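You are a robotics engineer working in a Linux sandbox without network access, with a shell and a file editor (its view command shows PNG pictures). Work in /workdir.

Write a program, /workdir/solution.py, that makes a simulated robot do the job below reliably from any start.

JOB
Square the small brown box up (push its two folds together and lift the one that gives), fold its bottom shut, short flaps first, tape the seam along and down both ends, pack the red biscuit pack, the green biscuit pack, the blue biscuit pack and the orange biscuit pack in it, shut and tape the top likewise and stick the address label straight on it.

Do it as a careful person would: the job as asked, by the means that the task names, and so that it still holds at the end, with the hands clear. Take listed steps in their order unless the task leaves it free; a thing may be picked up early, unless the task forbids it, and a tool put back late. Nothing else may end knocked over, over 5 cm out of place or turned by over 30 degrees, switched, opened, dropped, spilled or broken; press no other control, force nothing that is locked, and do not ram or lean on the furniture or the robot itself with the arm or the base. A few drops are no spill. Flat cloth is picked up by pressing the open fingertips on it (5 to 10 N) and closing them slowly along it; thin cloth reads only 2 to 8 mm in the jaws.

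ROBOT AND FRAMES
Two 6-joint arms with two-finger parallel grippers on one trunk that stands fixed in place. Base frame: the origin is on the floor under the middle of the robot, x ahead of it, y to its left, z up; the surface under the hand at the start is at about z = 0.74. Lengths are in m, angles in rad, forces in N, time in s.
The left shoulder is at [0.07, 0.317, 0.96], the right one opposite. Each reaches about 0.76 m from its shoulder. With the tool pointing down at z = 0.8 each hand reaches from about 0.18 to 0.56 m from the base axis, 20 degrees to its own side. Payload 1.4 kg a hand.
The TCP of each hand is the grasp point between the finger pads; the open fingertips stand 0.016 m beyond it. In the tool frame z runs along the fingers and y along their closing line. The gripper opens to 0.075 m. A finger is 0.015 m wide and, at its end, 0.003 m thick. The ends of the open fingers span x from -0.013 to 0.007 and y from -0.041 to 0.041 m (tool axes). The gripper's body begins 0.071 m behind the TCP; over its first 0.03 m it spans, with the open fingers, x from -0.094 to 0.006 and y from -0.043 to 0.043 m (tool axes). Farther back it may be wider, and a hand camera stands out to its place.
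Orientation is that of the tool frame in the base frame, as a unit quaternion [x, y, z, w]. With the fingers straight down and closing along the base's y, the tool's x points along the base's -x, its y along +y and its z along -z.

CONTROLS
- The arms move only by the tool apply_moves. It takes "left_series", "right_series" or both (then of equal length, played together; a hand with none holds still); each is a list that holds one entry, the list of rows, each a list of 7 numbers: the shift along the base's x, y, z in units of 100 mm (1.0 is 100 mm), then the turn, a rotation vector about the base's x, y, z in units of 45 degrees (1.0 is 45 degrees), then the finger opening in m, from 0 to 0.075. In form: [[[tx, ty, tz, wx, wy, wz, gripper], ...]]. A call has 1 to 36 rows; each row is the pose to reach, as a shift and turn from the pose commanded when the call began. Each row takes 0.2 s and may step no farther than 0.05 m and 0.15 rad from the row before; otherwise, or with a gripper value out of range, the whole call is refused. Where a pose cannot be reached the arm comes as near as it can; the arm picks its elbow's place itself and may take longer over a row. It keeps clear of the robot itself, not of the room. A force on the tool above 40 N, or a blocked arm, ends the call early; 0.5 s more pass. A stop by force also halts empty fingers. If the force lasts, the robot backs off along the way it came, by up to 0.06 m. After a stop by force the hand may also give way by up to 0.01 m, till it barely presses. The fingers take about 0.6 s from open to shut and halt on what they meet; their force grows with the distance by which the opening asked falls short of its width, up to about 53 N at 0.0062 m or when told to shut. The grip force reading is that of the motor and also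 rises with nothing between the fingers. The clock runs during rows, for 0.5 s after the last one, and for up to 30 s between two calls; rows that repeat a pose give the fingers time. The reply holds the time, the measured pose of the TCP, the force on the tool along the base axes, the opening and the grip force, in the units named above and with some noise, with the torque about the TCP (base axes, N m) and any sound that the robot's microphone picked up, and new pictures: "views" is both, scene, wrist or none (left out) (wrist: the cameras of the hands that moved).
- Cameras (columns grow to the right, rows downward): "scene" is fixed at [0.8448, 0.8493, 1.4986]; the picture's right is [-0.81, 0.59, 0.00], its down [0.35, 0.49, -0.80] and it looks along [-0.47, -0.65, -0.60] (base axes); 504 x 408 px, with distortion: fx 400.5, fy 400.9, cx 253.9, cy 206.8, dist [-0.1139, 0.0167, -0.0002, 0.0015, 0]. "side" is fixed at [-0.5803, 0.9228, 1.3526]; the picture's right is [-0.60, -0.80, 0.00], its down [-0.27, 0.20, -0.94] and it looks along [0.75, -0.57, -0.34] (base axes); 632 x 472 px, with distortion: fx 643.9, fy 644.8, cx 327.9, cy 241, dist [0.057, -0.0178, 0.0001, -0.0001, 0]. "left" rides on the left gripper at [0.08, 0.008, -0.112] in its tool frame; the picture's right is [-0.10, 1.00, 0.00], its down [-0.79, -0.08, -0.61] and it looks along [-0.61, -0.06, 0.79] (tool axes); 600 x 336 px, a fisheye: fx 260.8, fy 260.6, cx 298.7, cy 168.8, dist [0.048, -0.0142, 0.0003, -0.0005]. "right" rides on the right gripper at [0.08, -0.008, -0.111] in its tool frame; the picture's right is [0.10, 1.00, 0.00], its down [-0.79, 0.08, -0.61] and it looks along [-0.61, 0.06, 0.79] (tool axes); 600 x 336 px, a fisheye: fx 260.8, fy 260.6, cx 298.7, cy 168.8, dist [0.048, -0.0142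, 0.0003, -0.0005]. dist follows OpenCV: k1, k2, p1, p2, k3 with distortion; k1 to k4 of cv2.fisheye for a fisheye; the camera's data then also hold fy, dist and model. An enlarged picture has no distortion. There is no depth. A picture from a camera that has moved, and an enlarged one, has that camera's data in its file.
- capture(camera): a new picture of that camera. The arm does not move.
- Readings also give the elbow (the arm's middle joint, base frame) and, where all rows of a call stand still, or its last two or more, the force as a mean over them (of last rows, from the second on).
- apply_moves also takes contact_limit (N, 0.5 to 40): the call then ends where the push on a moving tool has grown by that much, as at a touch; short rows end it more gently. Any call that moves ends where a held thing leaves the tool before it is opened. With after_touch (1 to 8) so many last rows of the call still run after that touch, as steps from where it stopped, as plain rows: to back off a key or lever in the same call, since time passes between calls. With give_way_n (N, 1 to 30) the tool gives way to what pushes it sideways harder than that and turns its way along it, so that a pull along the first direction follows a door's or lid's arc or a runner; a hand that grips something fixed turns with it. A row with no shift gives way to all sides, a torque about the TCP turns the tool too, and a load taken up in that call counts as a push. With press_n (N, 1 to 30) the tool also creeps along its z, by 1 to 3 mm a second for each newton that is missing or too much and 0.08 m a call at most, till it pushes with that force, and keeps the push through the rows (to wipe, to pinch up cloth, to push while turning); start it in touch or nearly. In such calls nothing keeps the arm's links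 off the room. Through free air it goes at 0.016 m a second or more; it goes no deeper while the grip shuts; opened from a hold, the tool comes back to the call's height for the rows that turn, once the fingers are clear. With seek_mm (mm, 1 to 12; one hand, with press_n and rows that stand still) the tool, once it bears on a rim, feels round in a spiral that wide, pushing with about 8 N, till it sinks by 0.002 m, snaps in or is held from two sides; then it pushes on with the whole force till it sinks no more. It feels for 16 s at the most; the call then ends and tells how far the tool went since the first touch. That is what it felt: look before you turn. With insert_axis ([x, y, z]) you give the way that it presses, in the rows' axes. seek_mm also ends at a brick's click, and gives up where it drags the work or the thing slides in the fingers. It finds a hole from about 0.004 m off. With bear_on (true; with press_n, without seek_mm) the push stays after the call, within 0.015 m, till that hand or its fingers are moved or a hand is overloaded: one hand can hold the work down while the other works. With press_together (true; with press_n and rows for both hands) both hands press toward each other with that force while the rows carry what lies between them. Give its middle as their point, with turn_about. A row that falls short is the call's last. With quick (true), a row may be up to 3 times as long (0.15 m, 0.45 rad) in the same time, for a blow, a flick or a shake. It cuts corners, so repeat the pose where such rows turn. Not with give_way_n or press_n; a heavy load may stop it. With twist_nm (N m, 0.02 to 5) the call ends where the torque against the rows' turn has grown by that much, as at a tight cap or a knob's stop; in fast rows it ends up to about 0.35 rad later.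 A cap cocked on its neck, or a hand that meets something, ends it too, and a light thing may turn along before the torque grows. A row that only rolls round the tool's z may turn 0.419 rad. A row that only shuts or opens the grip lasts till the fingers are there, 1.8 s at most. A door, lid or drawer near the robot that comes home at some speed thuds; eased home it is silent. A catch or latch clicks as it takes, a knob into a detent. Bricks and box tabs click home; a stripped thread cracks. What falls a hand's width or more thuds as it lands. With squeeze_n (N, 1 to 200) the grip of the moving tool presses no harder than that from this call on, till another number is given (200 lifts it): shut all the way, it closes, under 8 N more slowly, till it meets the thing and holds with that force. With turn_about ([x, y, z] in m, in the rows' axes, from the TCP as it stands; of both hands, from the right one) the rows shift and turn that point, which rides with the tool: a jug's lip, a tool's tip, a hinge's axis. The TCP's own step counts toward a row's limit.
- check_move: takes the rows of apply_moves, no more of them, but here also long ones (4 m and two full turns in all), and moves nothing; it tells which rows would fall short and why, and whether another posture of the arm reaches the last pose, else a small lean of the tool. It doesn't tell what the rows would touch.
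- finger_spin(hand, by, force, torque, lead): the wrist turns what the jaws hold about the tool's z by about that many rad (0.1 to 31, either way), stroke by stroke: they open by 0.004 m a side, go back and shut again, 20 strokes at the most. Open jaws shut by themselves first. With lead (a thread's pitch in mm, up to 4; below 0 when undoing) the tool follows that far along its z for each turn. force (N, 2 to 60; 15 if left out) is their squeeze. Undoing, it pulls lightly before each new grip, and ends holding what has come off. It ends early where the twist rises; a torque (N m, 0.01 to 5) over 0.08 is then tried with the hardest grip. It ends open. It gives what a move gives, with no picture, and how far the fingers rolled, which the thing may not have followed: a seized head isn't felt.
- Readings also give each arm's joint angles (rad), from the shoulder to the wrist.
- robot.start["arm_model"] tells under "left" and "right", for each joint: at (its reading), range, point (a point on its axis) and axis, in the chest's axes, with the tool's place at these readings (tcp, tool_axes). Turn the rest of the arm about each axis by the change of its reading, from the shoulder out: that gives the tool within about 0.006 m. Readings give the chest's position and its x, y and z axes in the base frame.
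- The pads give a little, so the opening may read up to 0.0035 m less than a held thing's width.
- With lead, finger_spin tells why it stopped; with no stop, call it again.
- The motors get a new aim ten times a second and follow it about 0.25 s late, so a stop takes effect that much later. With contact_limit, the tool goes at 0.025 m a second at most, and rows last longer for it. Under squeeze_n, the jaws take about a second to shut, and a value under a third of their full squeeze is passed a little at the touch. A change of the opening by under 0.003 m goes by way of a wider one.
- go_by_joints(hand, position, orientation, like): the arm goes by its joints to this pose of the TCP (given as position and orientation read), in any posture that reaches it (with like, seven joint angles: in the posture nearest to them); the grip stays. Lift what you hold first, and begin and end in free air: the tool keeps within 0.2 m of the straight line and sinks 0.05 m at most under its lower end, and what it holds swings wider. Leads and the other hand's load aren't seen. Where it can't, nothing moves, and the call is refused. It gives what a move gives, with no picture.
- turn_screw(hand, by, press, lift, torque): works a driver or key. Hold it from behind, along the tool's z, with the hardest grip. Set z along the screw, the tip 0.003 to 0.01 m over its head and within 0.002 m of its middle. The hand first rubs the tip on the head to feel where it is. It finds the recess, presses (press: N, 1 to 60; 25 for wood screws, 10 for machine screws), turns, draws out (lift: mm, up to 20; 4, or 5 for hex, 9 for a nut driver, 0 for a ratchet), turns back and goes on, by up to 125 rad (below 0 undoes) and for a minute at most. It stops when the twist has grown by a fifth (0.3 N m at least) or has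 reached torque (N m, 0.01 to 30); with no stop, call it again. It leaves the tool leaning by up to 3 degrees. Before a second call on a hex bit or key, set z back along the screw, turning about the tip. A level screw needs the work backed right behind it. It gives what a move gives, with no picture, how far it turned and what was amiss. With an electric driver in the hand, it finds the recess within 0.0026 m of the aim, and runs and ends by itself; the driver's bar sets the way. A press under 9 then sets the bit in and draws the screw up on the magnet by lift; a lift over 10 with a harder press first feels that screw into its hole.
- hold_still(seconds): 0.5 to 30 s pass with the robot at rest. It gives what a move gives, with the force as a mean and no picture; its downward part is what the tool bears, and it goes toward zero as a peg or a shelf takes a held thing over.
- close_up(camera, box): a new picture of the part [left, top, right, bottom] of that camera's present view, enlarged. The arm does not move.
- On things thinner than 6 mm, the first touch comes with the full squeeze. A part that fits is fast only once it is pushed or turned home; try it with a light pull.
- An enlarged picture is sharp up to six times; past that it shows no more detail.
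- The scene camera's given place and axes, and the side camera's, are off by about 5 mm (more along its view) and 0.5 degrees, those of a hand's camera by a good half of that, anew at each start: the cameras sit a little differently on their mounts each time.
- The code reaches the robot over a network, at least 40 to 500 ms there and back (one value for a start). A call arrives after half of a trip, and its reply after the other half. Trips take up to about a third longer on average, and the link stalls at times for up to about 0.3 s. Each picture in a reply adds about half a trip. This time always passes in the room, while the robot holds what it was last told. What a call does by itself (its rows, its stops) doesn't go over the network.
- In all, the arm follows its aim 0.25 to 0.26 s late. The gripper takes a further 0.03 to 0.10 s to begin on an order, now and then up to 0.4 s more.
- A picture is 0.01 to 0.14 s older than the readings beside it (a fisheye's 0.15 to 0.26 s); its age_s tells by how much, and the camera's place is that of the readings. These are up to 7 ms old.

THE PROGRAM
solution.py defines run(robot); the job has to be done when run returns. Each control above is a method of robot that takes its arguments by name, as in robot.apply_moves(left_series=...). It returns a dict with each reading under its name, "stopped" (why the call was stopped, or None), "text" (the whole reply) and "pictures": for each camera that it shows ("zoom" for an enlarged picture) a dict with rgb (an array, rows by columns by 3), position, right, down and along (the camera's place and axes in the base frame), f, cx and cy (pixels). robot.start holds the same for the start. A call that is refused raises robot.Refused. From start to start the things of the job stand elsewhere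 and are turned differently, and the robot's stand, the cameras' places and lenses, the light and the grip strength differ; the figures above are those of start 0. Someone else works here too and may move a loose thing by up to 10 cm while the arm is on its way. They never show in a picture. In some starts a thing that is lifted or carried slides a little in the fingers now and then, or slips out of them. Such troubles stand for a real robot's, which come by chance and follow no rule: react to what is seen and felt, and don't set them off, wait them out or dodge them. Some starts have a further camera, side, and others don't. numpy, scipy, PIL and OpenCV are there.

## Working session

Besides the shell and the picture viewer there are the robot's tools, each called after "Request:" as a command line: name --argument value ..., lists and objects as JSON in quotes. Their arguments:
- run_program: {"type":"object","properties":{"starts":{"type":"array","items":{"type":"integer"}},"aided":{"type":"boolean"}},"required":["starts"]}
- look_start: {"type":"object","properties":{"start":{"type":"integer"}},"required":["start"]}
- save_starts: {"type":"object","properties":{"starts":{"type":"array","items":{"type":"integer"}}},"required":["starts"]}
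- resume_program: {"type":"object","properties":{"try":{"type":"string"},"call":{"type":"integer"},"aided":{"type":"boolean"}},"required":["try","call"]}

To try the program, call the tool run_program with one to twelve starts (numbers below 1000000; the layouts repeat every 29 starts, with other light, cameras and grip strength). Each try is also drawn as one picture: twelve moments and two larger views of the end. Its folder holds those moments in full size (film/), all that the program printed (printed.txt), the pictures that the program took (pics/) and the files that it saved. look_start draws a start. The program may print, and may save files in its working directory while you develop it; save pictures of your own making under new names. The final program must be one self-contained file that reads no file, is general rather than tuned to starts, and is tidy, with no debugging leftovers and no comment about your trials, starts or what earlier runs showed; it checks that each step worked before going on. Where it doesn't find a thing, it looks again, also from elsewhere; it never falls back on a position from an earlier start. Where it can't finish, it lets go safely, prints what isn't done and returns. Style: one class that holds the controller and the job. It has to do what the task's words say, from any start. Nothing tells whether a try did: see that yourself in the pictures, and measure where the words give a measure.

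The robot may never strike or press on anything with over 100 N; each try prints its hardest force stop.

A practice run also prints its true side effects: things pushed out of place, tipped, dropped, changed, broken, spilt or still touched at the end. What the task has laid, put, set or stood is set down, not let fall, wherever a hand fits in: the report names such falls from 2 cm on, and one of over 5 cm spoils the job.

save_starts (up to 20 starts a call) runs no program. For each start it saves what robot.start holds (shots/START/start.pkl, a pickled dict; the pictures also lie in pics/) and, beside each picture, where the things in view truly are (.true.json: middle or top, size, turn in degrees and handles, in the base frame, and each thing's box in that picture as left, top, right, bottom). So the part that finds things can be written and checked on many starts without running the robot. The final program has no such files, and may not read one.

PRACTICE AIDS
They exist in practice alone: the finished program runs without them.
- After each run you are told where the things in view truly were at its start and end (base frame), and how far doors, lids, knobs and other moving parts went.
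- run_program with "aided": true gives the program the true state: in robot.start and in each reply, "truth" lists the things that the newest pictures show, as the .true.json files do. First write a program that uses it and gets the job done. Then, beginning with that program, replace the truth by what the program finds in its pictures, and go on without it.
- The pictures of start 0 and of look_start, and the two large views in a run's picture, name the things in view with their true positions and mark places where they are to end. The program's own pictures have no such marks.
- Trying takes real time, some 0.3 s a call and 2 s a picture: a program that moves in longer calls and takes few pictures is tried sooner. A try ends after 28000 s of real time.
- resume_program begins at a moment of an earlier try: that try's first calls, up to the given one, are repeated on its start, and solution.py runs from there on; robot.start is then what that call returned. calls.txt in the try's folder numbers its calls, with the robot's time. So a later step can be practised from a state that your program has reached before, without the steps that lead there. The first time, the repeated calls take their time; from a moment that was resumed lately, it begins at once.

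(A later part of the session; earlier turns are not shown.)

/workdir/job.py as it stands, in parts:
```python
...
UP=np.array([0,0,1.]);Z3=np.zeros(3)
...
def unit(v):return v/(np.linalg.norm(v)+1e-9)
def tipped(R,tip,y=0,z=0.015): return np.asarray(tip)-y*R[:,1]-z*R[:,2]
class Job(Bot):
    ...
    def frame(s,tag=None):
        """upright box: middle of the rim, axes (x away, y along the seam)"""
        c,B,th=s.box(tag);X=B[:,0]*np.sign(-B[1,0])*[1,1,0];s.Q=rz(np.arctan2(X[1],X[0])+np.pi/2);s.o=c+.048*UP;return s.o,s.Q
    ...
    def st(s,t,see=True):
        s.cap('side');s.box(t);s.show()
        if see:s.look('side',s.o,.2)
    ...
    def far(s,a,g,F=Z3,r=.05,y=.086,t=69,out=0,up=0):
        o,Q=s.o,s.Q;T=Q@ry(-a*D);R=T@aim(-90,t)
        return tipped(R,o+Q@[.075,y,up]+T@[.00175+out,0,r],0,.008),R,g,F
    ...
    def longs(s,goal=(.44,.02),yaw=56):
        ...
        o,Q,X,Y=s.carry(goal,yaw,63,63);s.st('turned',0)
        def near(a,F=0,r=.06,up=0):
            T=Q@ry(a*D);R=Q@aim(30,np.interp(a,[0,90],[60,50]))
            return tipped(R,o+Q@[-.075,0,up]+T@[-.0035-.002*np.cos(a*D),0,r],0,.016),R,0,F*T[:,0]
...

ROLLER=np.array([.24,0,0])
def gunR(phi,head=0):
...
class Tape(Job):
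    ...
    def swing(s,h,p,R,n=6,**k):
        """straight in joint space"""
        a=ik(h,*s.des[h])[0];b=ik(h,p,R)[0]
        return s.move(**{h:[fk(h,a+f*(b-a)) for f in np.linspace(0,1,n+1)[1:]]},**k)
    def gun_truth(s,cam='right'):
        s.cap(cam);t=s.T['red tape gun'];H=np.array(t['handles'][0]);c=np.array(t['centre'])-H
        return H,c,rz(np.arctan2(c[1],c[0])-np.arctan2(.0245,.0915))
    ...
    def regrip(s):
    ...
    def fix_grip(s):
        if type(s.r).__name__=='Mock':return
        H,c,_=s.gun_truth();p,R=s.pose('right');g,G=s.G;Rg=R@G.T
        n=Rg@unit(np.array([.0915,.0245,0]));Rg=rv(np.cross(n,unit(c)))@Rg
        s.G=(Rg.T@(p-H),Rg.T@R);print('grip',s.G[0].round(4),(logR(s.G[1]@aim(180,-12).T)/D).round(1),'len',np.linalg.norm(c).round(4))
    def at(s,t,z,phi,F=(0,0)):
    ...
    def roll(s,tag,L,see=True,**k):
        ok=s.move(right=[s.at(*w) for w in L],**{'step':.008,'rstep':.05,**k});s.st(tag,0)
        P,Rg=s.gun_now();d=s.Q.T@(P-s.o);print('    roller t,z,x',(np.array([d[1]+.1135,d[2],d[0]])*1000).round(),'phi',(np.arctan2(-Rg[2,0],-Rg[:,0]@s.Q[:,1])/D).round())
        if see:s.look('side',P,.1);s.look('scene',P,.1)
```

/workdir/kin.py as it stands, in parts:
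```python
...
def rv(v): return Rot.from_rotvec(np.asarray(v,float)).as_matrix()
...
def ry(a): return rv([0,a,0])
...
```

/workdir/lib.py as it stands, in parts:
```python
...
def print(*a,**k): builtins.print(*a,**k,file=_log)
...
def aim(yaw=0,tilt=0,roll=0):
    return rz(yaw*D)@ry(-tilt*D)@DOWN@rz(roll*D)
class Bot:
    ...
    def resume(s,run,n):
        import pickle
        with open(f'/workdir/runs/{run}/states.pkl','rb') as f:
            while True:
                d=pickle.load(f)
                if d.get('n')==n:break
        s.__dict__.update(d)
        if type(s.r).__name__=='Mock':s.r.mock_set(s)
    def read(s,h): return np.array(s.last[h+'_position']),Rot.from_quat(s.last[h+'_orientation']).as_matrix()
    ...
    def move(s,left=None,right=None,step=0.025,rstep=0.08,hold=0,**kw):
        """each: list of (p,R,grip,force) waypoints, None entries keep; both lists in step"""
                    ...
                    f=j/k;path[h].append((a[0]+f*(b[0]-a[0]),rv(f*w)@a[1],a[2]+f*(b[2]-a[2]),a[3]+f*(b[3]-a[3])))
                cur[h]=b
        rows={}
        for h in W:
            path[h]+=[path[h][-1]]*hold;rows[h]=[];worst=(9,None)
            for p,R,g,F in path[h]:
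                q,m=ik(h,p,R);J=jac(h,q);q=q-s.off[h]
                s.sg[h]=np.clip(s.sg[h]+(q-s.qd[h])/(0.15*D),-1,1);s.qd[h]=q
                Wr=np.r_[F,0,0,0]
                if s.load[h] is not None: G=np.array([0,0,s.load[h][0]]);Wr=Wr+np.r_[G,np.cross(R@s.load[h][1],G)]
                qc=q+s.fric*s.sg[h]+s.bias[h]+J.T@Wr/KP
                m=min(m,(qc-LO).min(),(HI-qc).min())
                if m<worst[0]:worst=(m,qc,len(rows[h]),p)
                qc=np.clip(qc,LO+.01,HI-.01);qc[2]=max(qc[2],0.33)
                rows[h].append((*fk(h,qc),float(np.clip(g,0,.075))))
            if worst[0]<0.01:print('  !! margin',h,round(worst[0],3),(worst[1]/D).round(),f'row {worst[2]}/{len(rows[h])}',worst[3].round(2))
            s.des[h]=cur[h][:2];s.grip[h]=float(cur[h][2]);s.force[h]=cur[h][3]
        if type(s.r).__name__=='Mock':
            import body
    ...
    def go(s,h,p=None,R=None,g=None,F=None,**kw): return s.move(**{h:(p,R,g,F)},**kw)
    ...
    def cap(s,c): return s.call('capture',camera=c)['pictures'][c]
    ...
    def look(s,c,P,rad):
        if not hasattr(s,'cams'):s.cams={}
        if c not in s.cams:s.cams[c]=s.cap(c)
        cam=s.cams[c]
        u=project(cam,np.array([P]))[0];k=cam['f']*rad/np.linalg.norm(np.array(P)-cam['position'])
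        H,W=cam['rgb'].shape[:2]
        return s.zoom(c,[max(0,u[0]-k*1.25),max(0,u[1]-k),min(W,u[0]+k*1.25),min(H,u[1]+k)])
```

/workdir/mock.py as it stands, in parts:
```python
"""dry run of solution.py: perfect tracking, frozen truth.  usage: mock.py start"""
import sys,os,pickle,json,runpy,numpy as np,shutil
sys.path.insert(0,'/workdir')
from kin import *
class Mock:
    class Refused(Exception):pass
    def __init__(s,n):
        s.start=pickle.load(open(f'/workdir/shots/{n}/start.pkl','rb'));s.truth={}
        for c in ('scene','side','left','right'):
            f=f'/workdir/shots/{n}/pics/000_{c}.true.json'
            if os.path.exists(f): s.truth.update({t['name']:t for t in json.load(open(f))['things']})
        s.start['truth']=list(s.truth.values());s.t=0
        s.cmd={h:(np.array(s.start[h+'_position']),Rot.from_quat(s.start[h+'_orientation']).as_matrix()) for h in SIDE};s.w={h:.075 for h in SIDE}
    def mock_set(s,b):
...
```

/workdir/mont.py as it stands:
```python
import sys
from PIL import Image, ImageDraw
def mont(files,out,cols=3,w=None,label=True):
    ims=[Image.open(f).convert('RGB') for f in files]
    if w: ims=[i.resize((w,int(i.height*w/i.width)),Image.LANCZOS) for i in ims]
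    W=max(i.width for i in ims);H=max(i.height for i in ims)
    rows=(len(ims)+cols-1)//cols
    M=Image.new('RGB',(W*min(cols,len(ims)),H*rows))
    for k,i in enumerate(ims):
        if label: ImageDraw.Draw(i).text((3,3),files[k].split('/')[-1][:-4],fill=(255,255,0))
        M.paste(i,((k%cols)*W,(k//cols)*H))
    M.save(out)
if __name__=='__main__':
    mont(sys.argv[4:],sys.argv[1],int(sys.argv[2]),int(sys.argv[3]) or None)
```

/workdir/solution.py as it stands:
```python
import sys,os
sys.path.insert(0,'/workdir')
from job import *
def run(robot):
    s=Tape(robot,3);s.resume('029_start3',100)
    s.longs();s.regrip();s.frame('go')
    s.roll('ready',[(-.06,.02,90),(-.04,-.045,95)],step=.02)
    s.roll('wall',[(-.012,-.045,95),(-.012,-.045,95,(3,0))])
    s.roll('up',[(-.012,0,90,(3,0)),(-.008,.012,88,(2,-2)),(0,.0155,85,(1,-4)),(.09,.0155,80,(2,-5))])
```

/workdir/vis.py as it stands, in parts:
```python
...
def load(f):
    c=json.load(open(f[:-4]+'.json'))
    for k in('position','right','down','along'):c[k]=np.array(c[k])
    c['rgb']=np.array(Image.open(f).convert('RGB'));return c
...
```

```bash
cd /workdir && grep -n "red tape gun" runs/023_start3/log.txt | head -3; ls runs; cat v.sh; cat body.py; cat vis.py
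```

```text
1:{'name': 'red tape gun', 'centre': [0.454, -0.273, 0.777], 'size': [0.307, 0.125, 0.058], 'yaw': 5.0, 'tilt': 0, 'foot_top_z': [0.748, 0.806], 'handles': [[0.362, -0.298, 0.777]]}
5:{'name': 'red tape gun', 'centre': [0.456, -0.27, 0.777], 'size': [0.307, 0.125, 0.058], 'yaw': 1.0, 'tilt': 0, 'foot_top_z': [0.748, 0.807], 'handles': [[0.362, -0.289, 0.777]]}
7:{'name': 'red tape gun', 'centre': [0.456, -0.27, 0.873], 'size': [0.307, 0.125, 0.058], 'yaw': 1.0, 'tilt': 0, 'foot_top_z': [0.843, 0.903], 'handles': [[0.363, -0.289, 0.873]]}
002_start0
003_start8
004_start8
005_start1
006_start1
006_start3
007_start1
008_start1
009_start1
010_start1
011_start1
012_start1
013_start1
014_start1
015_start1
016_start1
017_start1
018_start1
019_start1
020_start1
021_start1
022_start1
023_start3
024_start3
025_start3
026_start3
027_start3
028_start3
029_start3
030_start3
031_start3
032_start3
033_start3
034_start3
035_start3
036_start3
037_start3
#!/bin/bash
r=$(ls -d /workdir/runs/* | tail -1); echo $r
cat $r/log.txt 2>/dev/null | cut -c1-260; tail -5 $r/printed.txt
rm -f /workdir/pics/a.png
f=$(ls $r/pics/*${1}*.png 2>/dev/null| tail -${4:-12}); [ -n "$f" ] && python3 /workdir/mont.py /workdir/pics/a.png ${2:-4} ${3:-420} $f
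"""rough sphere model of an arm, the hand and the held gun (dry runs only)"""
from kin import *
def chain(a,b,r0,r1,n):return [(*(np.array(a)+f*(np.array(b)-np.array(a))),r0+f*(r1-r0)) for f in np.linspace(0,1,n)]
def hand(w):
    S=[]
    for s in(-1,1):
        y=lambda t:s*(w/2+t)
        S+=chain((.002,y(.002),.013),(-.003,y(.011),-.05),.003,.011,6)+chain((-.02,y(.005),-.015),(-.085,y(.011),-.052),.005,.011,6)+chain((-.02,y(.011),-.05),(-.06,y(.011),-.05),.011,.011,3)
    for y in(-.03,0,.03):S+=chain((-.008,y,-.084),(-.081,y,-.084),.014,.014,5)
    S+=chain((-.044,0,-.115),(-.044,0,-.166),.032,.034,3)+chain((0,0,-.118),(.07,0,-.118),.007,.007,5)+[(.087,0,-.118,.018)]
    return np.array(S)
GUN=np.array(chain((-.05,0,0),(.06,0,0),.018,.018,6)+[(.131,.05,w,.05) for w in(-.005,.005)]+[(.24,0,w,.012) for w in(-.015,0,.015)]+chain((.08,0,-.02),(.22,0,-.02),.015,.012,6))
def spheres(h,q,w,G=None):
    p,R,j2,el,j5,j6=fk(h,q,True);H=hand(w);H[:,:3]=p+H[:,:3]@R.T
    u=(el-j2)/.264;f=(j5-el)/.252;n=np.cross(np.cross(u,f),f);n/=np.linalg.norm(n)+1e-9
    P=(j6-j5)/.0739;ax=np.cross(P,np.cross(u,f));ax/=np.linalg.norm(ax)+1e-9
    A=np.array(chain(j2,el,.045,.04,7)+chain(el-.05*n,j5,.04,.034,8)+chain(j5,j6,.034,.034,3)+[(*(j6+.06*ax),.032)])
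    out={'hand':H,'arm':A}
    if G is not None:
        g=GUN.copy();g[:,:3]=p+(g[:,:3]-G[0])@(R@G[1].T).T;out['gun']=g
    return out
def gap(A,B):return (np.linalg.norm(A[:,None,:3]-B[None,:,:3],axis=2)-A[:,None,3]-B[None,:,3]).min()
def clearance(q,w,G=None):
    L=spheres('left',q['left'],w['left']);Rr=spheres('right',q['right'],w['right'],G)
    o=[(gap(a,b),f'L{i}-R{j}') for i,a in L.items() for j,b in Rr.items()]
    mast=np.array(chain((-.04,0,.9),(-.04,0,1.5),.03,.03,21))
    for n,S in(('L',L),('R',Rr)):
        for i,a in S.items():
            o+=[(gap(a,mast),n+i+'-mast')]
            if i!='arm':o+=[((np.maximum(a[:,0]-.14,a[:,2]-.875)-a[:,3]).min(),n+i+'-slab')]
    return min(o)
import numpy as np, cv2, json
from PIL import Image
from kin import *
def project(c,P):
    X=(np.asarray(P,float)-c['position'])@np.array([c['right'],c['down'],c['along']]).T
    m=c.get('model');fy=c.get('fy',c['f'])
    if m=='fisheye':
        r=np.hypot(X[...,0],X[...,1])+1e-12;t=np.arctan2(r,X[...,2]);k=c['dist']
        d=t*(1+k[0]*t**2+k[1]*t**4+k[2]*t**6+k[3]*t**8)/r;x,y=X[...,0]*d,X[...,1]*d
    else:
        x,y=X[...,0]/X[...,2],X[...,1]/X[...,2]
        if m=='radial':
            k=c['dist'];r2=x*x+y*y;d=1+k[0]*r2+k[1]*r2**2+k[4]*r2**3
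            x,y=x*d+2*k[2]*x*y+k[3]*(r2+2*x*x),y*d+k[2]*(r2+2*y*y)+2*k[3]*x*y
    return np.stack([c['f']*x+c['cx'],fy*y+c['cy']],-1)
def ray(c,uv):
    uv=np.asarray(uv,float);x=np.stack([(uv[...,0]-c['cx'])/c['f'],(uv[...,1]-c['cy'])/c.get('fy',c['f'])],-1);m=c.get('model')
    if m=='fisheye':
        d=np.linalg.norm(x,axis=-1)+1e-12;t=d.copy();k=c['dist']
        for i in range(8):t=d/(1+k[0]*t**2+k[1]*t**4+k[2]*t**6+k[3]*t**8)
        X=np.concatenate([x*(np.sin(t)/d)[...,None],np.cos(t)[...,None]],-1)
    else:
        if m=='radial': x=cv2.undistortPoints(x.reshape(-1,1,2),np.eye(3),np.array(c['dist'],float)).reshape(x.shape)
        X=np.concatenate([x,np.ones_like(x[...,:1])],-1);X/=np.linalg.norm(X,axis=-1,keepdims=True)
    return X@np.array([c['right'],c['down'],c['along']])
def onz(c,uv,z):
    r=ray(c,uv);return c['position']+r*((z-c['position'][2])/r[...,2])[...,None]
def load(f):
    c=json.load(open(f[:-4]+'.json'))
    for k in('position','right','down','along'):c[k]=np.array(c[k])
    c['rgb']=np.array(Image.open(f).convert('RGB'));return c
def ortho(c,x0,x1,y0,y1,z,res=0.001,grid=0):
    xs=np.arange(x1,x0,-res);ys=np.arange(y1,y0,-res)
    P=np.stack([*np.meshgrid(xs,ys,indexing='ij'),np.full((len(xs),len(ys)),z)],-1)
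    u=project(c,P).astype(np.float32);o=cv2.remap(c['rgb'],u[...,0],u[...,1],cv2.INTER_CUBIC)
    if grid:
        for g in np.arange(np.ceil(x0/grid)*grid,x1,grid):
            i=int(round((x1-g)/res));cv2.line(o,(0,i),(12,i),(255,255,0),1);cv2.putText(o,f'{g:.2f}',(14,i+4),0,0.35,(255,255,0))
        for g in np.arange(np.ceil(y0/grid)*grid,y1,grid):
            i=int(round((y1-g)/res));cv2.line(o,(i,0),(i,12),(255,255,0),1);cv2.putText(o,f'{g:.2f}',(i-14,24),0,0.35,(255,255,0))
    return o
```

```bash
cd /workdir && python3 - <<'E'
s=open('mock.py').read()
s=s.replace("        s.start['truth']=list","        s.truth.setdefault('red tape gun',{'name':'red tape gun','centre':[0.454,-0.273,0.777],'yaw':5,'handles':[[0.362,-0.298,0.777]]})\n        s.start['truth']=list")
open('mock.py','w').write(s)
E
python3 mock.py 3
```

```text
mock ok, time 104
```

Request:
resume_program --try "029_start3" --call 100 --aided true

```text
start 3: the program crashed; ended at 188 s after 44 calls; force stops 0; side effects: order carton back bottom is still touched; order carton front bottom is still touched; picture: runs/038_start3/film.png
truly, at the start (base frame, m): small brown box middle [0.419, 0.136, 0.742], turned -91.0 degrees; red biscuit pack middle [0.389, 0.399, 0.767], turned 106.0 degrees; small brown box inside top [0.376, 0.136, 0.818], turned -91.0 degrees; green biscuit pack middle [0.478, 0.433, 0.767], turned 109.0 degrees; blue biscuit pack middle [0.338, 0.533, 0.767], turned 112.0 degrees; orange biscuit pack middle [0.427, 0.567, 0.767], turned 115.0 degrees; address label middle [0.5, -0.435, 0.823], turned -90.0 degrees; small brown box back bottom flap middle [0.331, -0.014, 0.751], turned to 0.0 degrees (shut 90.0, open 0.0); small brown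 box front bottom flap middle [0.332, 0.136, 0.742], turned to 0.1 degrees (shut 90.0, open 0.0); small brown box left bottom flap middle [0.336, 0.171, 0.748], turned to 0.0 degrees (shut 90.0, open 0.0); small brown box back wall middle [0.417, -0.014, 0.751], turned to 178.0 degrees (shut 90.0, open 0.0); small brown box left wall middle [0.419, 0.171, 0.748], turned to 2.0 degrees (shut 90.0, open 0.0); small brown box back top flap middle [0.504, -0.015, 0.751], turned to 0.0 degrees (shut 90.0, open 0.0); small brown box front top flap middle [0.505, 0.135, 0.742], turned to 0.1 degrees (shut 90.0, open 0.0); small brown box left top flap middle [0.501, 0.17, 0.748], turned to 0.0 degrees (shut 90.0, open 0.0); pack board middle [0.408, 0.483, 0.744], turned 21.0 degrees
truly, at the end (base frame, m): small brown box middle [0.416, -0.035, 0.864], turned -27.0 degrees; red biscuit pack middle [0.389, 0.399, 0.767], turned 106.0 degrees; small brown box inside top [0.451, 0.033, 0.906], turned -27.0 degrees; green biscuit pack middle [0.478, 0.433, 0.767], turned 109.0 degrees; blue biscuit pack middle [0.338, 0.533, 0.767], turned 112.0 degrees; orange biscuit pack middle [0.427, 0.567, 0.767], turned 115.0 degrees; address label middle [0.5, -0.435, 0.823], turned -90.0 degrees; small brown box left bottom flap middle [0.384, 0.069, 0.908], turned to 90.0 degrees (shut 90.0, open 0.0); small brown box left wall middle [0.35, 0.086, 0.864], turned to 91.3 degrees (shut 90.0, open 0.0); small brown box back bottom flap middle [0.466, 0.069, 0.912], turned to 90.3 degrees (shut 90.0, open 0.0); small brown box front bottom flap middle [0.433, -0.001, 0.912], turned to 90.3 degrees (shut 90.0, open 0.0); small brown box back wall middle [0.483, 0.103, 0.864], turned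 to 88.7 degrees (shut 90.0, open 0.0); small brown box left top flap middle [0.351, 0.086, 0.781], turned to 1.2 degrees (shut 90.0, open 0.0); small brown box right bottom flap middle [0.514, 0.0, 0.908], turned to 90.0 degrees (shut 90.0, open 0.0); small brown box back top flap middle [0.484, 0.104, 0.778], turned to -0.8 degrees (shut 90.0, open 0.0); small brown box front top flap middle [0.417, -0.032, 0.778], turned to 3.8 degrees (shut 90.0, open 0.0)
truly, parts that move: small brown box back bottom flap turns from 90 (shut) to 0 (open) degrees: 0 at the start, -1 to 90.3 on the way, 90.3 at the end; small brown box front bottom flap turns from 90 (shut) to 0 (open) degrees: 0.1 at the start, -0.1 to 90.3 on the way, 90.3 at the end; small brown box left bottom flap turns from 90 (shut) to 0 (open) degrees: 0 at the start, 0 to 103.1 on the way, 90 at the end; small brown box back wall turns from 90 (shut) to 0 (open) degrees: 178 at the start, 88.7 to 178 on the way, 88.7 at the end; small brown box left wall turns from 90 (shut) to 0 (open) degrees: 2 at the start, 2 to 91.3 on the way, 91.3 at the end; small brown box back top flap turns from 90 (shut) to 0 (open) degrees: 0 at the start, -1 to 2.5 on the way, -0.8 at the end; small brown box front top flap turns from 90 (shut) to 0 (open) degrees: 0.1 at the start, -5.8 to 4.3 on the way, 3.8 at the end; small brown box left top flap turns from 90 (shut) to 0 (open) degrees: 0 at the start, 0 to 1.3 on the way, 1.2 at the end
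Traceback (most recent call last):
  File "solution.py", line 6, in run
    s.longs();s.regrip();s.frame('go')
              ~~~~~~~~^^
  File "/workdir/job.py", line 193, in regrip
    s.swing('right',[.33,-.28,.91],aim(0,15));H,c,Rg=s.gun_truth();s.home=(H,Rg)
                                                     ~~~~~~~~~~~^^
  File "/workdir/job.py", line 185, in gun_truth
    s.cap(cam);t=s.T['red tape gun'];H=np.array(t['handles'][0]);c=np.array(t['centre'])-H
                 ~~~^^^^^^^^^^^^^^^^
KeyError: 'red tape gun'
```

```bash
cd /workdir && ./v.sh "" 3 520 3; ls runs/038_start3/pics | tail -8
```

```text
/workdir/runs/038_start3
[101] sprung: c=[0.426 0.034 0.864] X=[ 0.04 -1.   -0.  ] Z=[-0. -0.  1.] th=87.7 Bb=0 Fb=0 Lb=68 Lt=1 Rb=71 Rt=0
[106] pinched: c=[0.428 0.035 0.864] X=[ 0.04 -1.   -0.  ] Z=[-0. -0.  1.] th=87.3 Bb=-1 Bt=1 Fb=0 Lb=68 Lt=1 Rb=69
[106]  L p=[0.5   0.131 0.961] dp=[ 1  0 -4] dr=[0.3 0.5 0.3] F=[6.7, 3.4, 0.0] w=0.0029 
[106]  R p=[ 0.363 -0.169  1.029] dp=[-3 -4 -3] dr=[-1.2  0.8  0.4] F=[5.9, 1.7, 2.9] w=0.0 
[109] turned: c=[0.403 0.022 0.865] X=[ 0.47 -0.89  0.  ] Z=[0.01 0.   1.  ] th=87.3 Bb=-1 Bt=1 Fb=0 Ft=1 Lb=68 Lt=1 Rb=69
[109]  L p=[0.429 0.14  0.962] dp=[-4  1 -3] dr=[ 0.1  0.5 -0.8] F=[5.1, 1.4, 0.7] w=0.0029 
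[109]  R p=[ 0.362 -0.17   1.028] dp=[-4 -4 -4] dr=[-1.2  0.9  0.4] F=[4.9, 1.0, 3.5] w=0.0 
[113] held: c=[0.404 0.022 0.864] X=[ 0.47 -0.88 -0.  ] Z=[-0. -0.  1.] th=87.4 Bb=-1 Fb=-0 Ft=1 Lb=101 Lt=1 Rb=92
[113]  L p=[0.431 0.14  0.962] dp=[-3  2 -3] dr=[-0.1  0.6  0.3] F=[6.0, 1.4, 0.6] w=0.0029 
[113]  R p=[0.367 0.05  0.919] dp=[0 0 0] dr=[ 0.8 -0.7  0.4] F=[0.4, 0.4, 5.2] w=0.0 
[116] 43: c=[0.405 0.023 0.864] X=[ 0.48 -0.88 -0.  ] Z=[ 0. -0.  1.] th=87.4 Bb=41 Fb=-0 Ft=0 Lb=103 Lt=1 Rb=95
[116]  L p=[0.402 0.125 0.95 ] dp=[ 1  3 -2] dr=[-1.3  1.1  1.4] F=[0.2, 4.0, 8.6] w=0.003 
[116]  R p=[0.366 0.05  0.918] dp=[-1  0 -2] dr=[ 0.9 -0.3  0.6] F=[-2.4, 0.6, 3.7] w=0.0 
[121] turned: c=[0.436 0.015 0.865] X=[ 0.82 -0.57 -0.  ] Z=[-0.01 -0.01  1.  ] th=87.4 Bb=61 Bt=1 Fb=-0 Ft=1 Lb=86 Lt=1 Rb=89
[121]  L p=[0.38  0.093 0.939] dp=[ 1 -3  1] dr=[-1.6 -0.  -0.3] F=[-1.7, 4.8, 3.0] w=0.0029 
[121]  R p=[ 0.39  -0.15   1.042] dp=[0 0 0] dr=[-0.  -0.6  0.5] F=[4.7, 2.0, 3.2] w=0.0 
[125] near 30: c=[0.445 0.029 0.864] X=[ 0.88 -0.48 -0.  ] Z=[ 0. -0.  1.] th=88.1 Bb=63 Bt=2 Fb=25 Lb=87 Lt=1 Rb=89
[125]  L p=[0.38  0.099 0.935] dp=[ 1  3 -3] dr=[-0.9  0.5  2.5] F=[0.4, 6.1, 4.8] w=0.0029 
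[125]  R p=[ 0.416 -0.04   0.973] dp=[ 5 -6 -2] dr=[-0.8  0.2 -1.3] F=[-9.6, -9.4, 0.0] w=0.0 
[128] near 90: c=[0.452 0.04  0.864] X=[ 0.9  -0.44  0.  ] Z=[0. 0. 1.] th=90.1 Bb=64 Fb=55 Ft=-5 Lb=88 Lt=1 Rb=88
[128]  L p=[0.382 0.109 0.934] dp=[ 3 13 -4] dr=[0.1 0.6 4.7] F=[1.6, 4.2, 3.4] w=0.003 
[128]  R p=[ 0.437 -0.012  0.955] dp=[ 6 -7 29] dr=[ 1.9 -1.1 -1.6] F=[-7.1, -12.8, 14.6] w=0.0 
[132] released: c=[0.451 0.036 0.864] X=[ 0.89 -0.46  0.  ] Z=[-0.  0.  1.] th=91.3 Bb=36 Fb=90 Ft=2 Lb=90 Rb=90 Rt=0
[132]  L p=[0.333 0.125 0.979] dp=[1 1 1] dr=[-0.6 -0.3  0.2] F=[4.7, -3.2, 0.6] w=0.03 
[132]  R p=[ 0.442 -0.001  0.93 ] dp=[11  3  5] dr=[ 0.2 -1.7 -0.2] F=[0.3, -0.8, 9.5] w=0.0 
[137] both: c=[0.449 0.034 0.864] X=[ 0.89 -0.46 -0.  ] Z=[ 0. -0.  1.] th=91.3 Bb=90 Fb=90 Ft=4 Lb=90 Lt=1 Rb=90
[137]  L p=[0.369 0.076 0.929] dp=[ 6 -2  3] dr=[-0.9 -1.8  1.6] F=[-0.5, 1.5, 13.3] w=0.045 
[137]  R p=[ 0.443 -0.001  0.93 ] dp=[12  4  4] dr=[ 0.4 -2.1 -0.2] F=[1.2, -0.4, 10.2] w=0.0 
[140] free: c=[0.449 0.034 0.864] X=[ 0.89 -0.46 -0.  ] Z=[ 0. -0.  1.] th=91.3 Bb=90 Bt=-1 Fb=90 Lb=90 Lt=1 Rb=90
[140]  L p=[0.369 0.076 0.929] dp=[ 6 -3  3] dr=[-1.1 -1.8  1.7] F=[0.1, 2.7, 13.5] w=0.045 
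[140]  R p=[ 0.484 -0.084  1.009] dp=[5 2 3] dr=[-0.  -1.5 -0.3] F=[-7.8, -1.5, -2.5] w=0.0 
                                                     ~~~~~~~~~~~^^
  File "/workdir/job.py", line 185, in gun_truth
    s.cap(cam);t=s.T['red tape gun'];H=np.array(t['handles'][0]);c=np.array(t['centre'])-H
                 ~~~^^^^^^^^^^^^^^^^
KeyError: 'red tape gun'
166_scene.json
166_scene.png
167_side.json
167_side.png
168_zoom.json
168_zoom.png
170_right.json
170_right.png
```

View /workdir/pics/a.png

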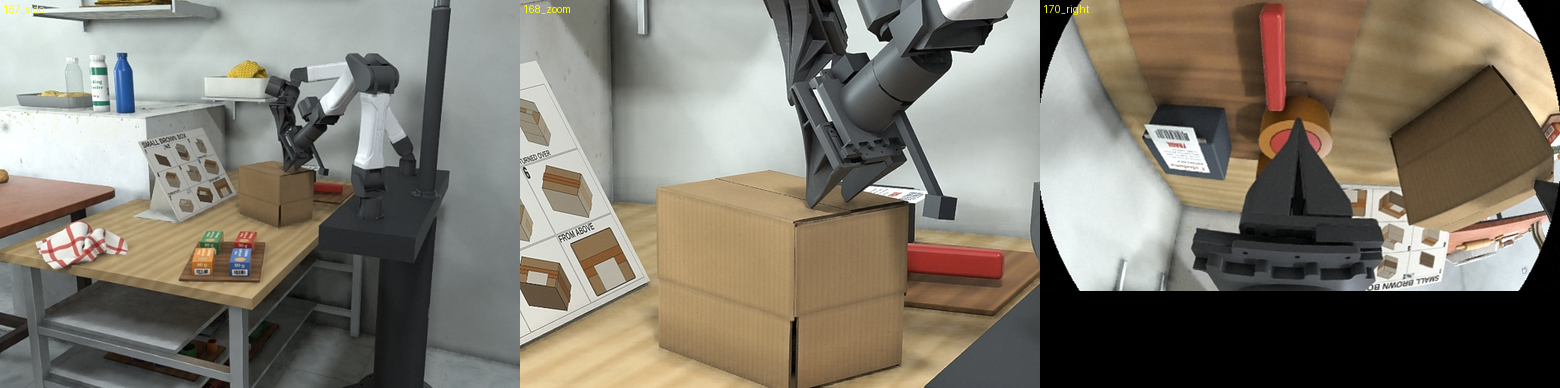

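```bash
cd /workdir && python3 - <<'E'
s=open('job.py').read()
s=s.replace("s.swing('right',[.33,-.28,.91],aim(0,15));H,c,Rg","s.grip['right']=.075;s.swing('right',[.33,-.26,.91],aim(0,15));H,c,Rg")
s=s.replace("""        s.cap(cam);t=s.T['red tape gun'];H""","""        for c in(cam,'scene','side','left'):
            s.cap(c)
            if 'red tape gun' in s.T:break
        t=s.T['red tape gun'];H""")
open('job.py','w').write(s)
s=open('solution.py').read()
s=s.replace("s.resume('029_start3',100)","s.resume('038_start3',140)").replace("s.longs();","")
open('solution.py','w').write(s)
E
python3 mock.py 3
```

```text
mock ok, time 49
```

Request:
resume_program --try "038_start3" --call 140 --aided true

```text
start 3: the program ran to its end; ended at 239 s after 39 calls; force stops 0; side effects: tape gun is still touched; order carton back bottom is still touched; order carton front bottom is still touched; picture: runs/039_start3/film.png
truly, at the start (base frame, m): small brown box middle [0.419, 0.136, 0.742], turned -91.0 degrees; red biscuit pack middle [0.389, 0.399, 0.767], turned 106.0 degrees; small brown box inside top [0.376, 0.136, 0.818], turned -91.0 degrees; green biscuit pack middle [0.478, 0.433, 0.767], turned 109.0 degrees; blue biscuit pack middle [0.338, 0.533, 0.767], turned 112.0 degrees; orange biscuit pack middle [0.427, 0.567, 0.767], turned 115.0 degrees; address label middle [0.5, -0.435, 0.823], turned -90.0 degrees; small brown box back bottom flap middle [0.331, -0.014, 0.751], turned to 0.0 degrees (shut 90.0, open 0.0); small brown box front bottom flap middle [0.332, 0.136, 0.742], turned to 0.1 degrees (shut 90.0, open 0.0); small brown box left bottom flap middle [0.336, 0.171, 0.748], turned to 0.0 degrees (shut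 90.0, open 0.0); small brown box back wall middle [0.417, -0.014, 0.751], turned to 178.0 degrees (shut 90.0, open 0.0); small brown box left wall middle [0.419, 0.171, 0.748], turned to 2.0 degrees (shut 90.0, open 0.0); small brown box back top flap middle [0.504, -0.015, 0.751], turned to 0.0 degrees (shut 90.0, open 0.0); small brown box front top flap middle [0.505, 0.135, 0.742], turned to 0.1 degrees (shut 90.0, open 0.0); small brown box left top flap middle [0.501, 0.17, 0.748], turned to 0.0 degrees (shut 90.0, open 0.0); pack board middle [0.408, 0.483, 0.744], turned 21.0 degrees
truly, at the end (base frame, m): small brown box middle [0.382, -0.026, 0.876], turned -34.0 degrees; red biscuit pack middle [0.389, 0.399, 0.767], turned 106.0 degrees; small brown box inside top [0.42, 0.041, 0.918], turned -34.0 degrees; green biscuit pack middle [0.478, 0.433, 0.767], turned 109.0 degrees; blue biscuit pack middle [0.338, 0.533, 0.767], turned 112.0 degrees; orange biscuit pack middle [0.427, 0.567, 0.767], turned 115.0 degrees; address label middle [0.5, -0.435, 0.823], turned -90.0 degrees; small brown box left bottom flap middle [0.358, 0.083, 0.911], turned to 90.0 degrees (shut 90.0, open 0.0); small brown box back bottom flap middle [0.438, 0.075, 0.924], turned to 90.3 degrees (shut 90.0, open 0.0); small brown box front bottom flap middle [0.399, 0.009, 0.924], turned to 90.3 degrees (shut 90.0, open 0.0); red tape gun middle [0.509, -0.018, 1.069], turned -40.0 degrees; small brown box left wall middle [0.331, 0.1, 0.862], turned to 91.2 degrees (shut 90.0, open 0.0); small brown box back wall middle [0.465, 0.104, 0.876], turned to 88.8 degrees (shut 90.0, open 0.0); small brown box right bottom flap middle [0.479, 0.001, 0.929], turned to 90.0 degrees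 (shut 90.0, open 0.0); small brown box left top flap middle [0.34, 0.094, 0.781], turned to 1.1 degrees (shut 90.0, open 0.0); small brown box right wall middle [0.516, -0.022, 0.89], turned to 91.2 degrees (shut 90.0, open 0.0)
truly, parts that move: small brown box back bottom flap turns from 90 (shut) to 0 (open) degrees: 0 at the start, -1 to 90.3 on the way, 90.3 at the end; small brown box front bottom flap turns from 90 (shut) to 0 (open) degrees: 0.1 at the start, -0.1 to 90.3 on the way, 90.3 at the end; small brown box left bottom flap turns from 90 (shut) to 0 (open) degrees: 0 at the start, 0 to 103.1 on the way, 90 at the end; small brown box back wall turns from 90 (shut) to 0 (open) degrees: 178 at the start, 88.7 to 178 on the way, 88.8 at the end; small brown box left wall turns from 90 (shut) to 0 (open) degrees: 2 at the start, 2 to 91.3 on the way, 91.2 at the end; small brown box back top flap turns from 90 (shut) to 0 (open) degrees: 0 at the start, -1 to 2.5 on the way, -0.3 at the end; small brown box front top flap turns from 90 (shut) to 0 (open) degrees: 0.1 at the start, -5.8 to 4.3 on the way, 2.9 at the end; small brown box left top flap turns from 90 (shut) to 0 (open) degrees: 0 at the start, 0 to 1.3 on the way, 1.1 at the end
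```

```bash
cd /workdir && ./v.sh "zoom" 3 520 6
```

```text
/workdir/runs/039_start3
[147] grip R p=[ 0.396 -0.295  0.77 ] dp=[-1  3 -1] dr=[ 0.5 -0.1  1.1] F=[-1.5, 1.6, 4.2] w=0.0219 
parked [ 0.367 -0.423  0.777] 71.35791486001187
[156] grip R p=[ 0.374 -0.385  0.768] dp=[-5  0 -3] dr=[-0.   0.7 -0.7] F=[-1.3, 0.6, 5.6] w=0.0219 
grip [ 0.0386  0.0112 -0.007 ] [ 0.1 -0.4  4. ] len 0.095
grip [ 0.0453  0.0084 -0.0002] [ 0.1 -0.1  6.1] len 0.0955
[162] go: c=[0.45  0.035 0.864] X=[ 0.89 -0.46 -0.  ] Z=[ 0. -0.  1.] th=91.2 Bb=90 Fb=90 Ft=3 Lb=90 Lt=1 Rb=90
[165] ready: c=[0.45  0.035 0.864] X=[ 0.89 -0.46 -0.  ] Z=[ 0. -0.  1.] th=91.2 Bb=90 Fb=90 Ft=3 Lb=90 Lt=1 Rb=90
[165]  L p=[0.368 0.073 0.928] dp=[ 5 -5  2] dr=[-1.2 -1.9  1.4] F=[-0.1, 1.5, 12.4] w=0.045 
[165]  R p=[ 0.608 -0.048  1.063] dp=[-1 -1  3] dr=[-0.1  0.1  0. ] F=[0.3, 0.5, 0.7] w=0.0219 
    roller t,z,x [-40. -42.  -1.] phi 95.0
[172] wall: c=[0.45  0.035 0.864] X=[ 0.89 -0.46 -0.  ] Z=[ 0. -0.  1.] th=91.2 Bb=90 Fb=90 Ft=3 Lb=90 Lt=1 Rb=90
[172]  L p=[0.368 0.073 0.928] dp=[ 5 -5  2] dr=[-1.2 -1.9  1.4] F=[-0.8, 1.2, 13.0] w=0.045 
[172]  R p=[ 0.589 -0.036  1.06 ] dp=[ 5 -1 -1] dr=[-0.3 -2.1 -0.4] F=[14.1, 2.3, -2.3] w=0.0219 
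    roller t,z,x [-24. -46.   4.] phi 93.0
  TEXT ['heard: rip']
[177] up: c=[0.423 0.039 0.876] X=[ 0.83 -0.55  0.13] Z=[-0.11  0.07  0.99] th=91.2 Bb=90 Fb=90 Lb=90 Lt=1 Rb=90
[177]  L p=[0.371 0.07  0.935] dp=[ 8 -8  9] dr=[-2.5 -3.   1.5] F=[-2.2, 1.8, 12.8] w=0.045 
[177]  R p=[0.483 0.007 1.108] dp=[ 35 -30 -13] dr=[-7.5 -7.8 -5.8] F=[14.4, -0.7, -0.1] w=0.0219 
    roller t,z,x [ 12.  11. -25.] phi 70.0
```

View /workdir/pics/a.png

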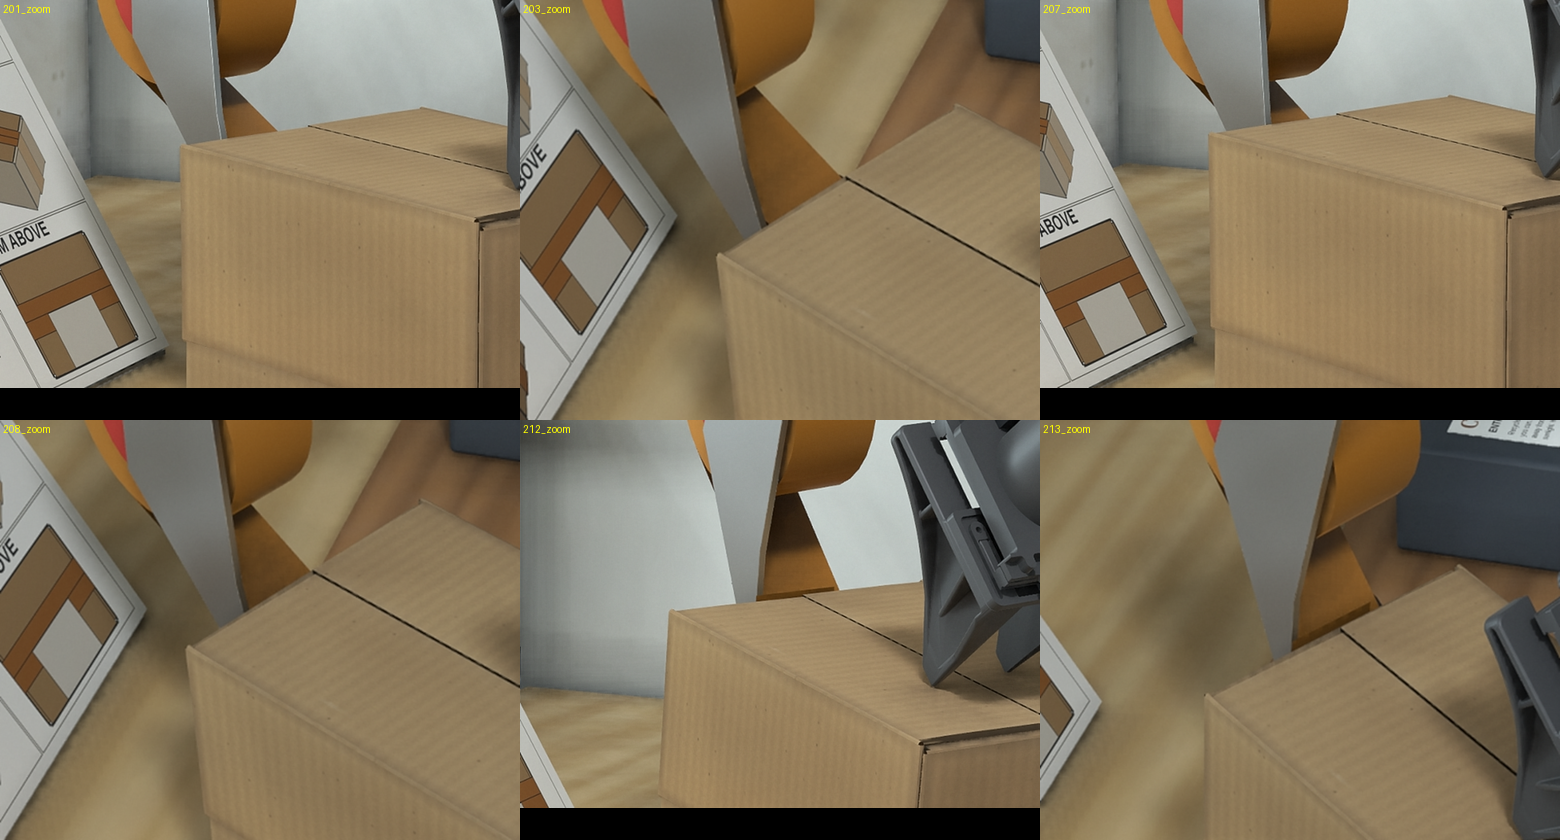

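```bash
cd /workdir && cat runs/039_start3/calls.txt | tail -42 | cut -c1-120; ls runs/039_start3 runs/039_start3/film; grep -rn "rip" runs/*/log.txt | grep -v grip | head
```

```text
138 181.8 s apply_moves
139 181.9 s capture
140 182.1 s capture
141 187.6 s apply_moves
142 187.7 s capture
143 187.9 s capture
144 188.1 s capture
145 188.3 s capture
146 191.6 s apply_moves
147 193.5 s apply_moves
148 198.7 s apply_moves
149 199.8 s apply_moves
150 201.2 s apply_moves
151 202.5 s apply_moves
152 202.6 s capture
153 207.7 s apply_moves
154 209.0 s apply_moves
155 210.8 s apply_moves
156 212.8 s apply_moves
157 214.9 s apply_moves
158 215.0 s capture
159 222.9 s apply_moves
160 224.4 s apply_moves
161 224.5 s capture
162 224.7 s capture
163 228.5 s apply_moves
164 228.7 s capture
165 228.9 s capture
166 229.1 s capture
167 229.2 s close_up
168 229.4 s capture
169 229.8 s close_up
170 231.5 s apply_moves
171 231.6 s capture
172 231.8 s capture
173 232.0 s close_up
174 232.2 s close_up
175 238.4 s apply_moves
176 238.5 s capture
177 238.7 s capture
178 239.0 s close_up
179 239.1 s close_up
runs/039_start3:
calls.txt
film
film.png
joints.jsonl
log.txt
pics
printed.txt
solution.py
states.pkl

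runs/039_start3/film:
00_117s.png
01_133s.png
02_140s.png
03_161s.png
04_182s.png
05_182s.png
06_199s.png
07_211s.png
08_225s.png
09_229s.png
10_232s.png
11_239s.png
runs/039_start3/log.txt:15:  TEXT ['heard: rip']
```

View /workdir/runs/039_start3/film.png

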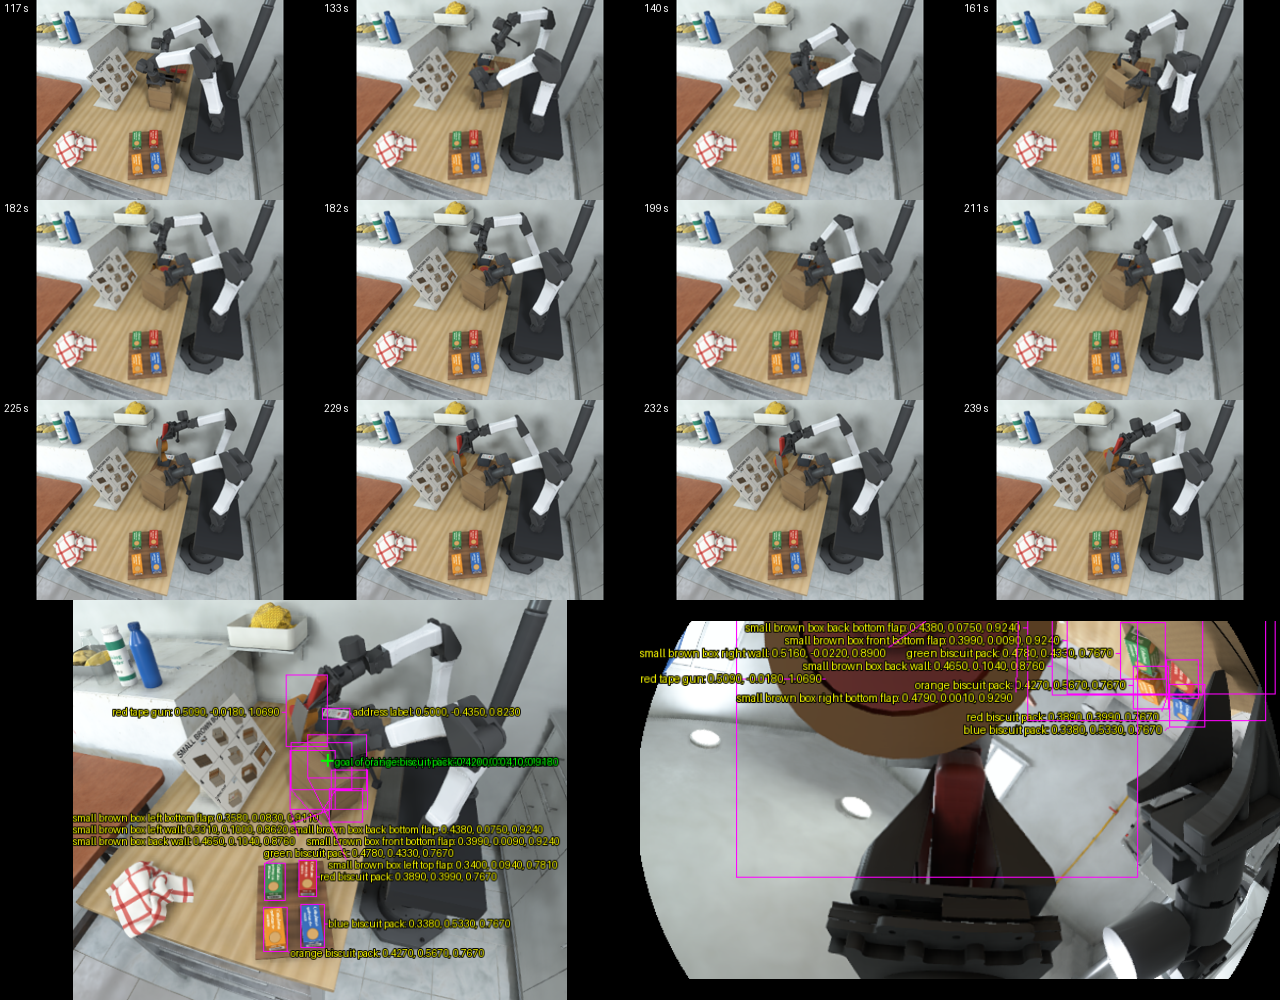

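```bash
cd /workdir && python3 - <<'E'
s=open('lib.py').read()
s=s.replace("                Wr=np.r_[F,0,0,0]\n","                Wr=np.r_[F,0,0,0]\n                if s.load[h] is not None and len(s.load[h])>2:Wr[3:]=np.cross(R@s.load[h][2],F)\n")
open('lib.py','w').write(s)
s=open('job.py').read()
a=s.index("        def near(a,F=0,r=.06,up=0):");b=s.index("ROLLER=np.array")
s=s[:a]+'''        s.move(right=[s.near(-25,up=.04),s.near(-20)],step=.015)
        for A in((0,10,20,30),(45,60,75,90)):
            s.move(left=[s.far(63,0,-3*UP-5*np.cos(a*D)*X*(a>0)) for a in A],right=[s.near(a,6*(a>0)) for a in A],step=.008);s.st(f'near {A[-1]}',0)
        s.go('right',F=-9*UP);s.flat()
    def near(s,a,F=0,r=.06,up=0,y=0,yaw=30):
        T=s.Q@ry(a*D);R=s.Q@aim(yaw,np.interp(a,[0,90],[60,50]))
        return tipped(R,s.o+s.Q@[-.075,y,up]+T@[-.0035-.002*np.cos(a*D),0,r],0,.016),R,0,F*T[:,0]
    def flat(s,y=0):
        s.frame('flat');s.move(right=[s.near(a) for a in(70,50,30)]+[s.near(25,y=-.09,r=.055,yaw=45)],step=.01);s.st('off',0);s.frame()
        s.move(right=[s.near(a,F,y=-.09,r=.055,yaw=45) for a,F in((45,1),(60,3),(75,6),(90,9))],step=.008);s.st('pinned',0);s.frame()
        s.move(left=[s.far(a,0) for a in(55,40)]+[s.far(38,.03)]*3+[s.far(38,.03,r=.08,y=.14)],step=.01);s.st('released',0)
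        o,Q=s.frame();X,Y=Q[:,0],Q[:,1];R=Q@aim(-90,38);w=.045
        def top(a,F,r=.055,up=0,y=y):
            T=Q@ry(-a*D);return tipped(R,o+Q@[.0765,y,up]+T@[.0035,0,r],w/2+.0015,.016),R,w,-F*T[:,0]
        s.move(left=[top(25,0,up=.05,y=.1),top(25,0,up=.04),top(25,0)],step=.012)
        s.move(left=[top(a,F) for a,F in((36,1),(48,2),(60,3.5),(75,5),(90,6),(90,16))],step=.008);s.st('both',0)
        s.go('right',s.des['right'][0]+.08*UP-.05*X-.08*Y,F=Z3);s.st('free')

'''+s[b:]
s=s.replace("""        s.G=(Rg.T@(p-H),Rg.T@R);print(""","""        s.G=(Rg.T@(p-H),Rg.T@R);s.load['right']=(4,s.G[1].T@(np.array([.115,.035,0])-s.G[0]),s.G[1].T@(ROLLER-s.G[0]));print(""")
s=s.replace("""        if see:s.look('side',P,.1);s.look('scene',P,.1)""","""        if type(s.r).__name__!='Mock':
            H,c,_=s.gun_truth();Rg=rv(np.cross(Rg@unit(np.array([.0915,.0245,0])),unit(c)))@Rg;P=H+Rg@ROLLER;d=s.Q.T@(P-s.o)
            print('    truth  t,z,x',(np.array([d[1]+.1135,d[2],d[0]])*1000).round(),'phi',(np.arctan2(-Rg[2,0],-Rg[:,0]@s.Q[:,1])/D).round())
        if see:s.look('side',P,.1);s.look('scene',P,.1);s.cap('left')""")
open('job.py','w').write(s)
open('solution.py','w').write('''import sys,os
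sys.path.insert(0,'/workdir')
from job import *
def run(robot):
    s=Tape(robot,3);s.resume('038_start3',129)
    s.flat();s.regrip();s.frame('go')
    s.roll('ready',[(-.06,.02,90),(-.04,-.045,95)],step=.02)
    s.roll('wall',[(-.012,-.045,95),(-.012,-.045,95,(3,0))])
    s.roll('up',[(-.012,-.04,95,(3,3)),(-.012,-.015,95,(3,3))])
    s.roll('up',[(-.012,0,95,(2,3)),(-.008,.012,95,(2,1)),(0,.018,95,(3,-2))])
    s.roll('on',[(.01,.0155,95,(3,-5)),(.03,.0155,95,(3,-5))])
''')
E
sed -n 126,134p runs/038_start3/calls.txt; python3 mock.py 3
```

```text
126 167.4 s apply_moves
127 167.5 s capture
128 167.7 s capture
129 168.6 s apply_moves
130 172.5 s apply_moves
131 172.7 s capture
132 172.8 s capture
133 173.0 s capture
134 176.7 s apply_moves
  !! margin right -0.413 [  9.  61.  13. 108.  44. -93.] row 4/5 [ 0.54 -0.15  1.01] | before: [149] free: c=[0.44  0.02  0.864] X=[ 0.
  !! margin right -0.36 [  9.  61.  13. 105.  47. -86.] row 0/27 [ 0.53 -0.15  1.  ] | before: [155] grip R p=[ 0.39  -0.298  0.761] dp
mock ok, time 69
```

```bash
cd /workdir && python3 - <<'E'
s=open('job.py').read()
s=s.replace("s.go('right',s.des['right'][0]+.08*UP-.05*X-.08*Y,F=Z3);s.st('free')","s.move(right=[(s.des['right'][0]+.04*UP-.03*X,None,None,Z3),(o+[-.02,-.22,.08],aim(60,45))]);s.st('free')")
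open('job.py','w').write(s)
E
python3 mock.py 3
```

```text
mock ok, time 69
```

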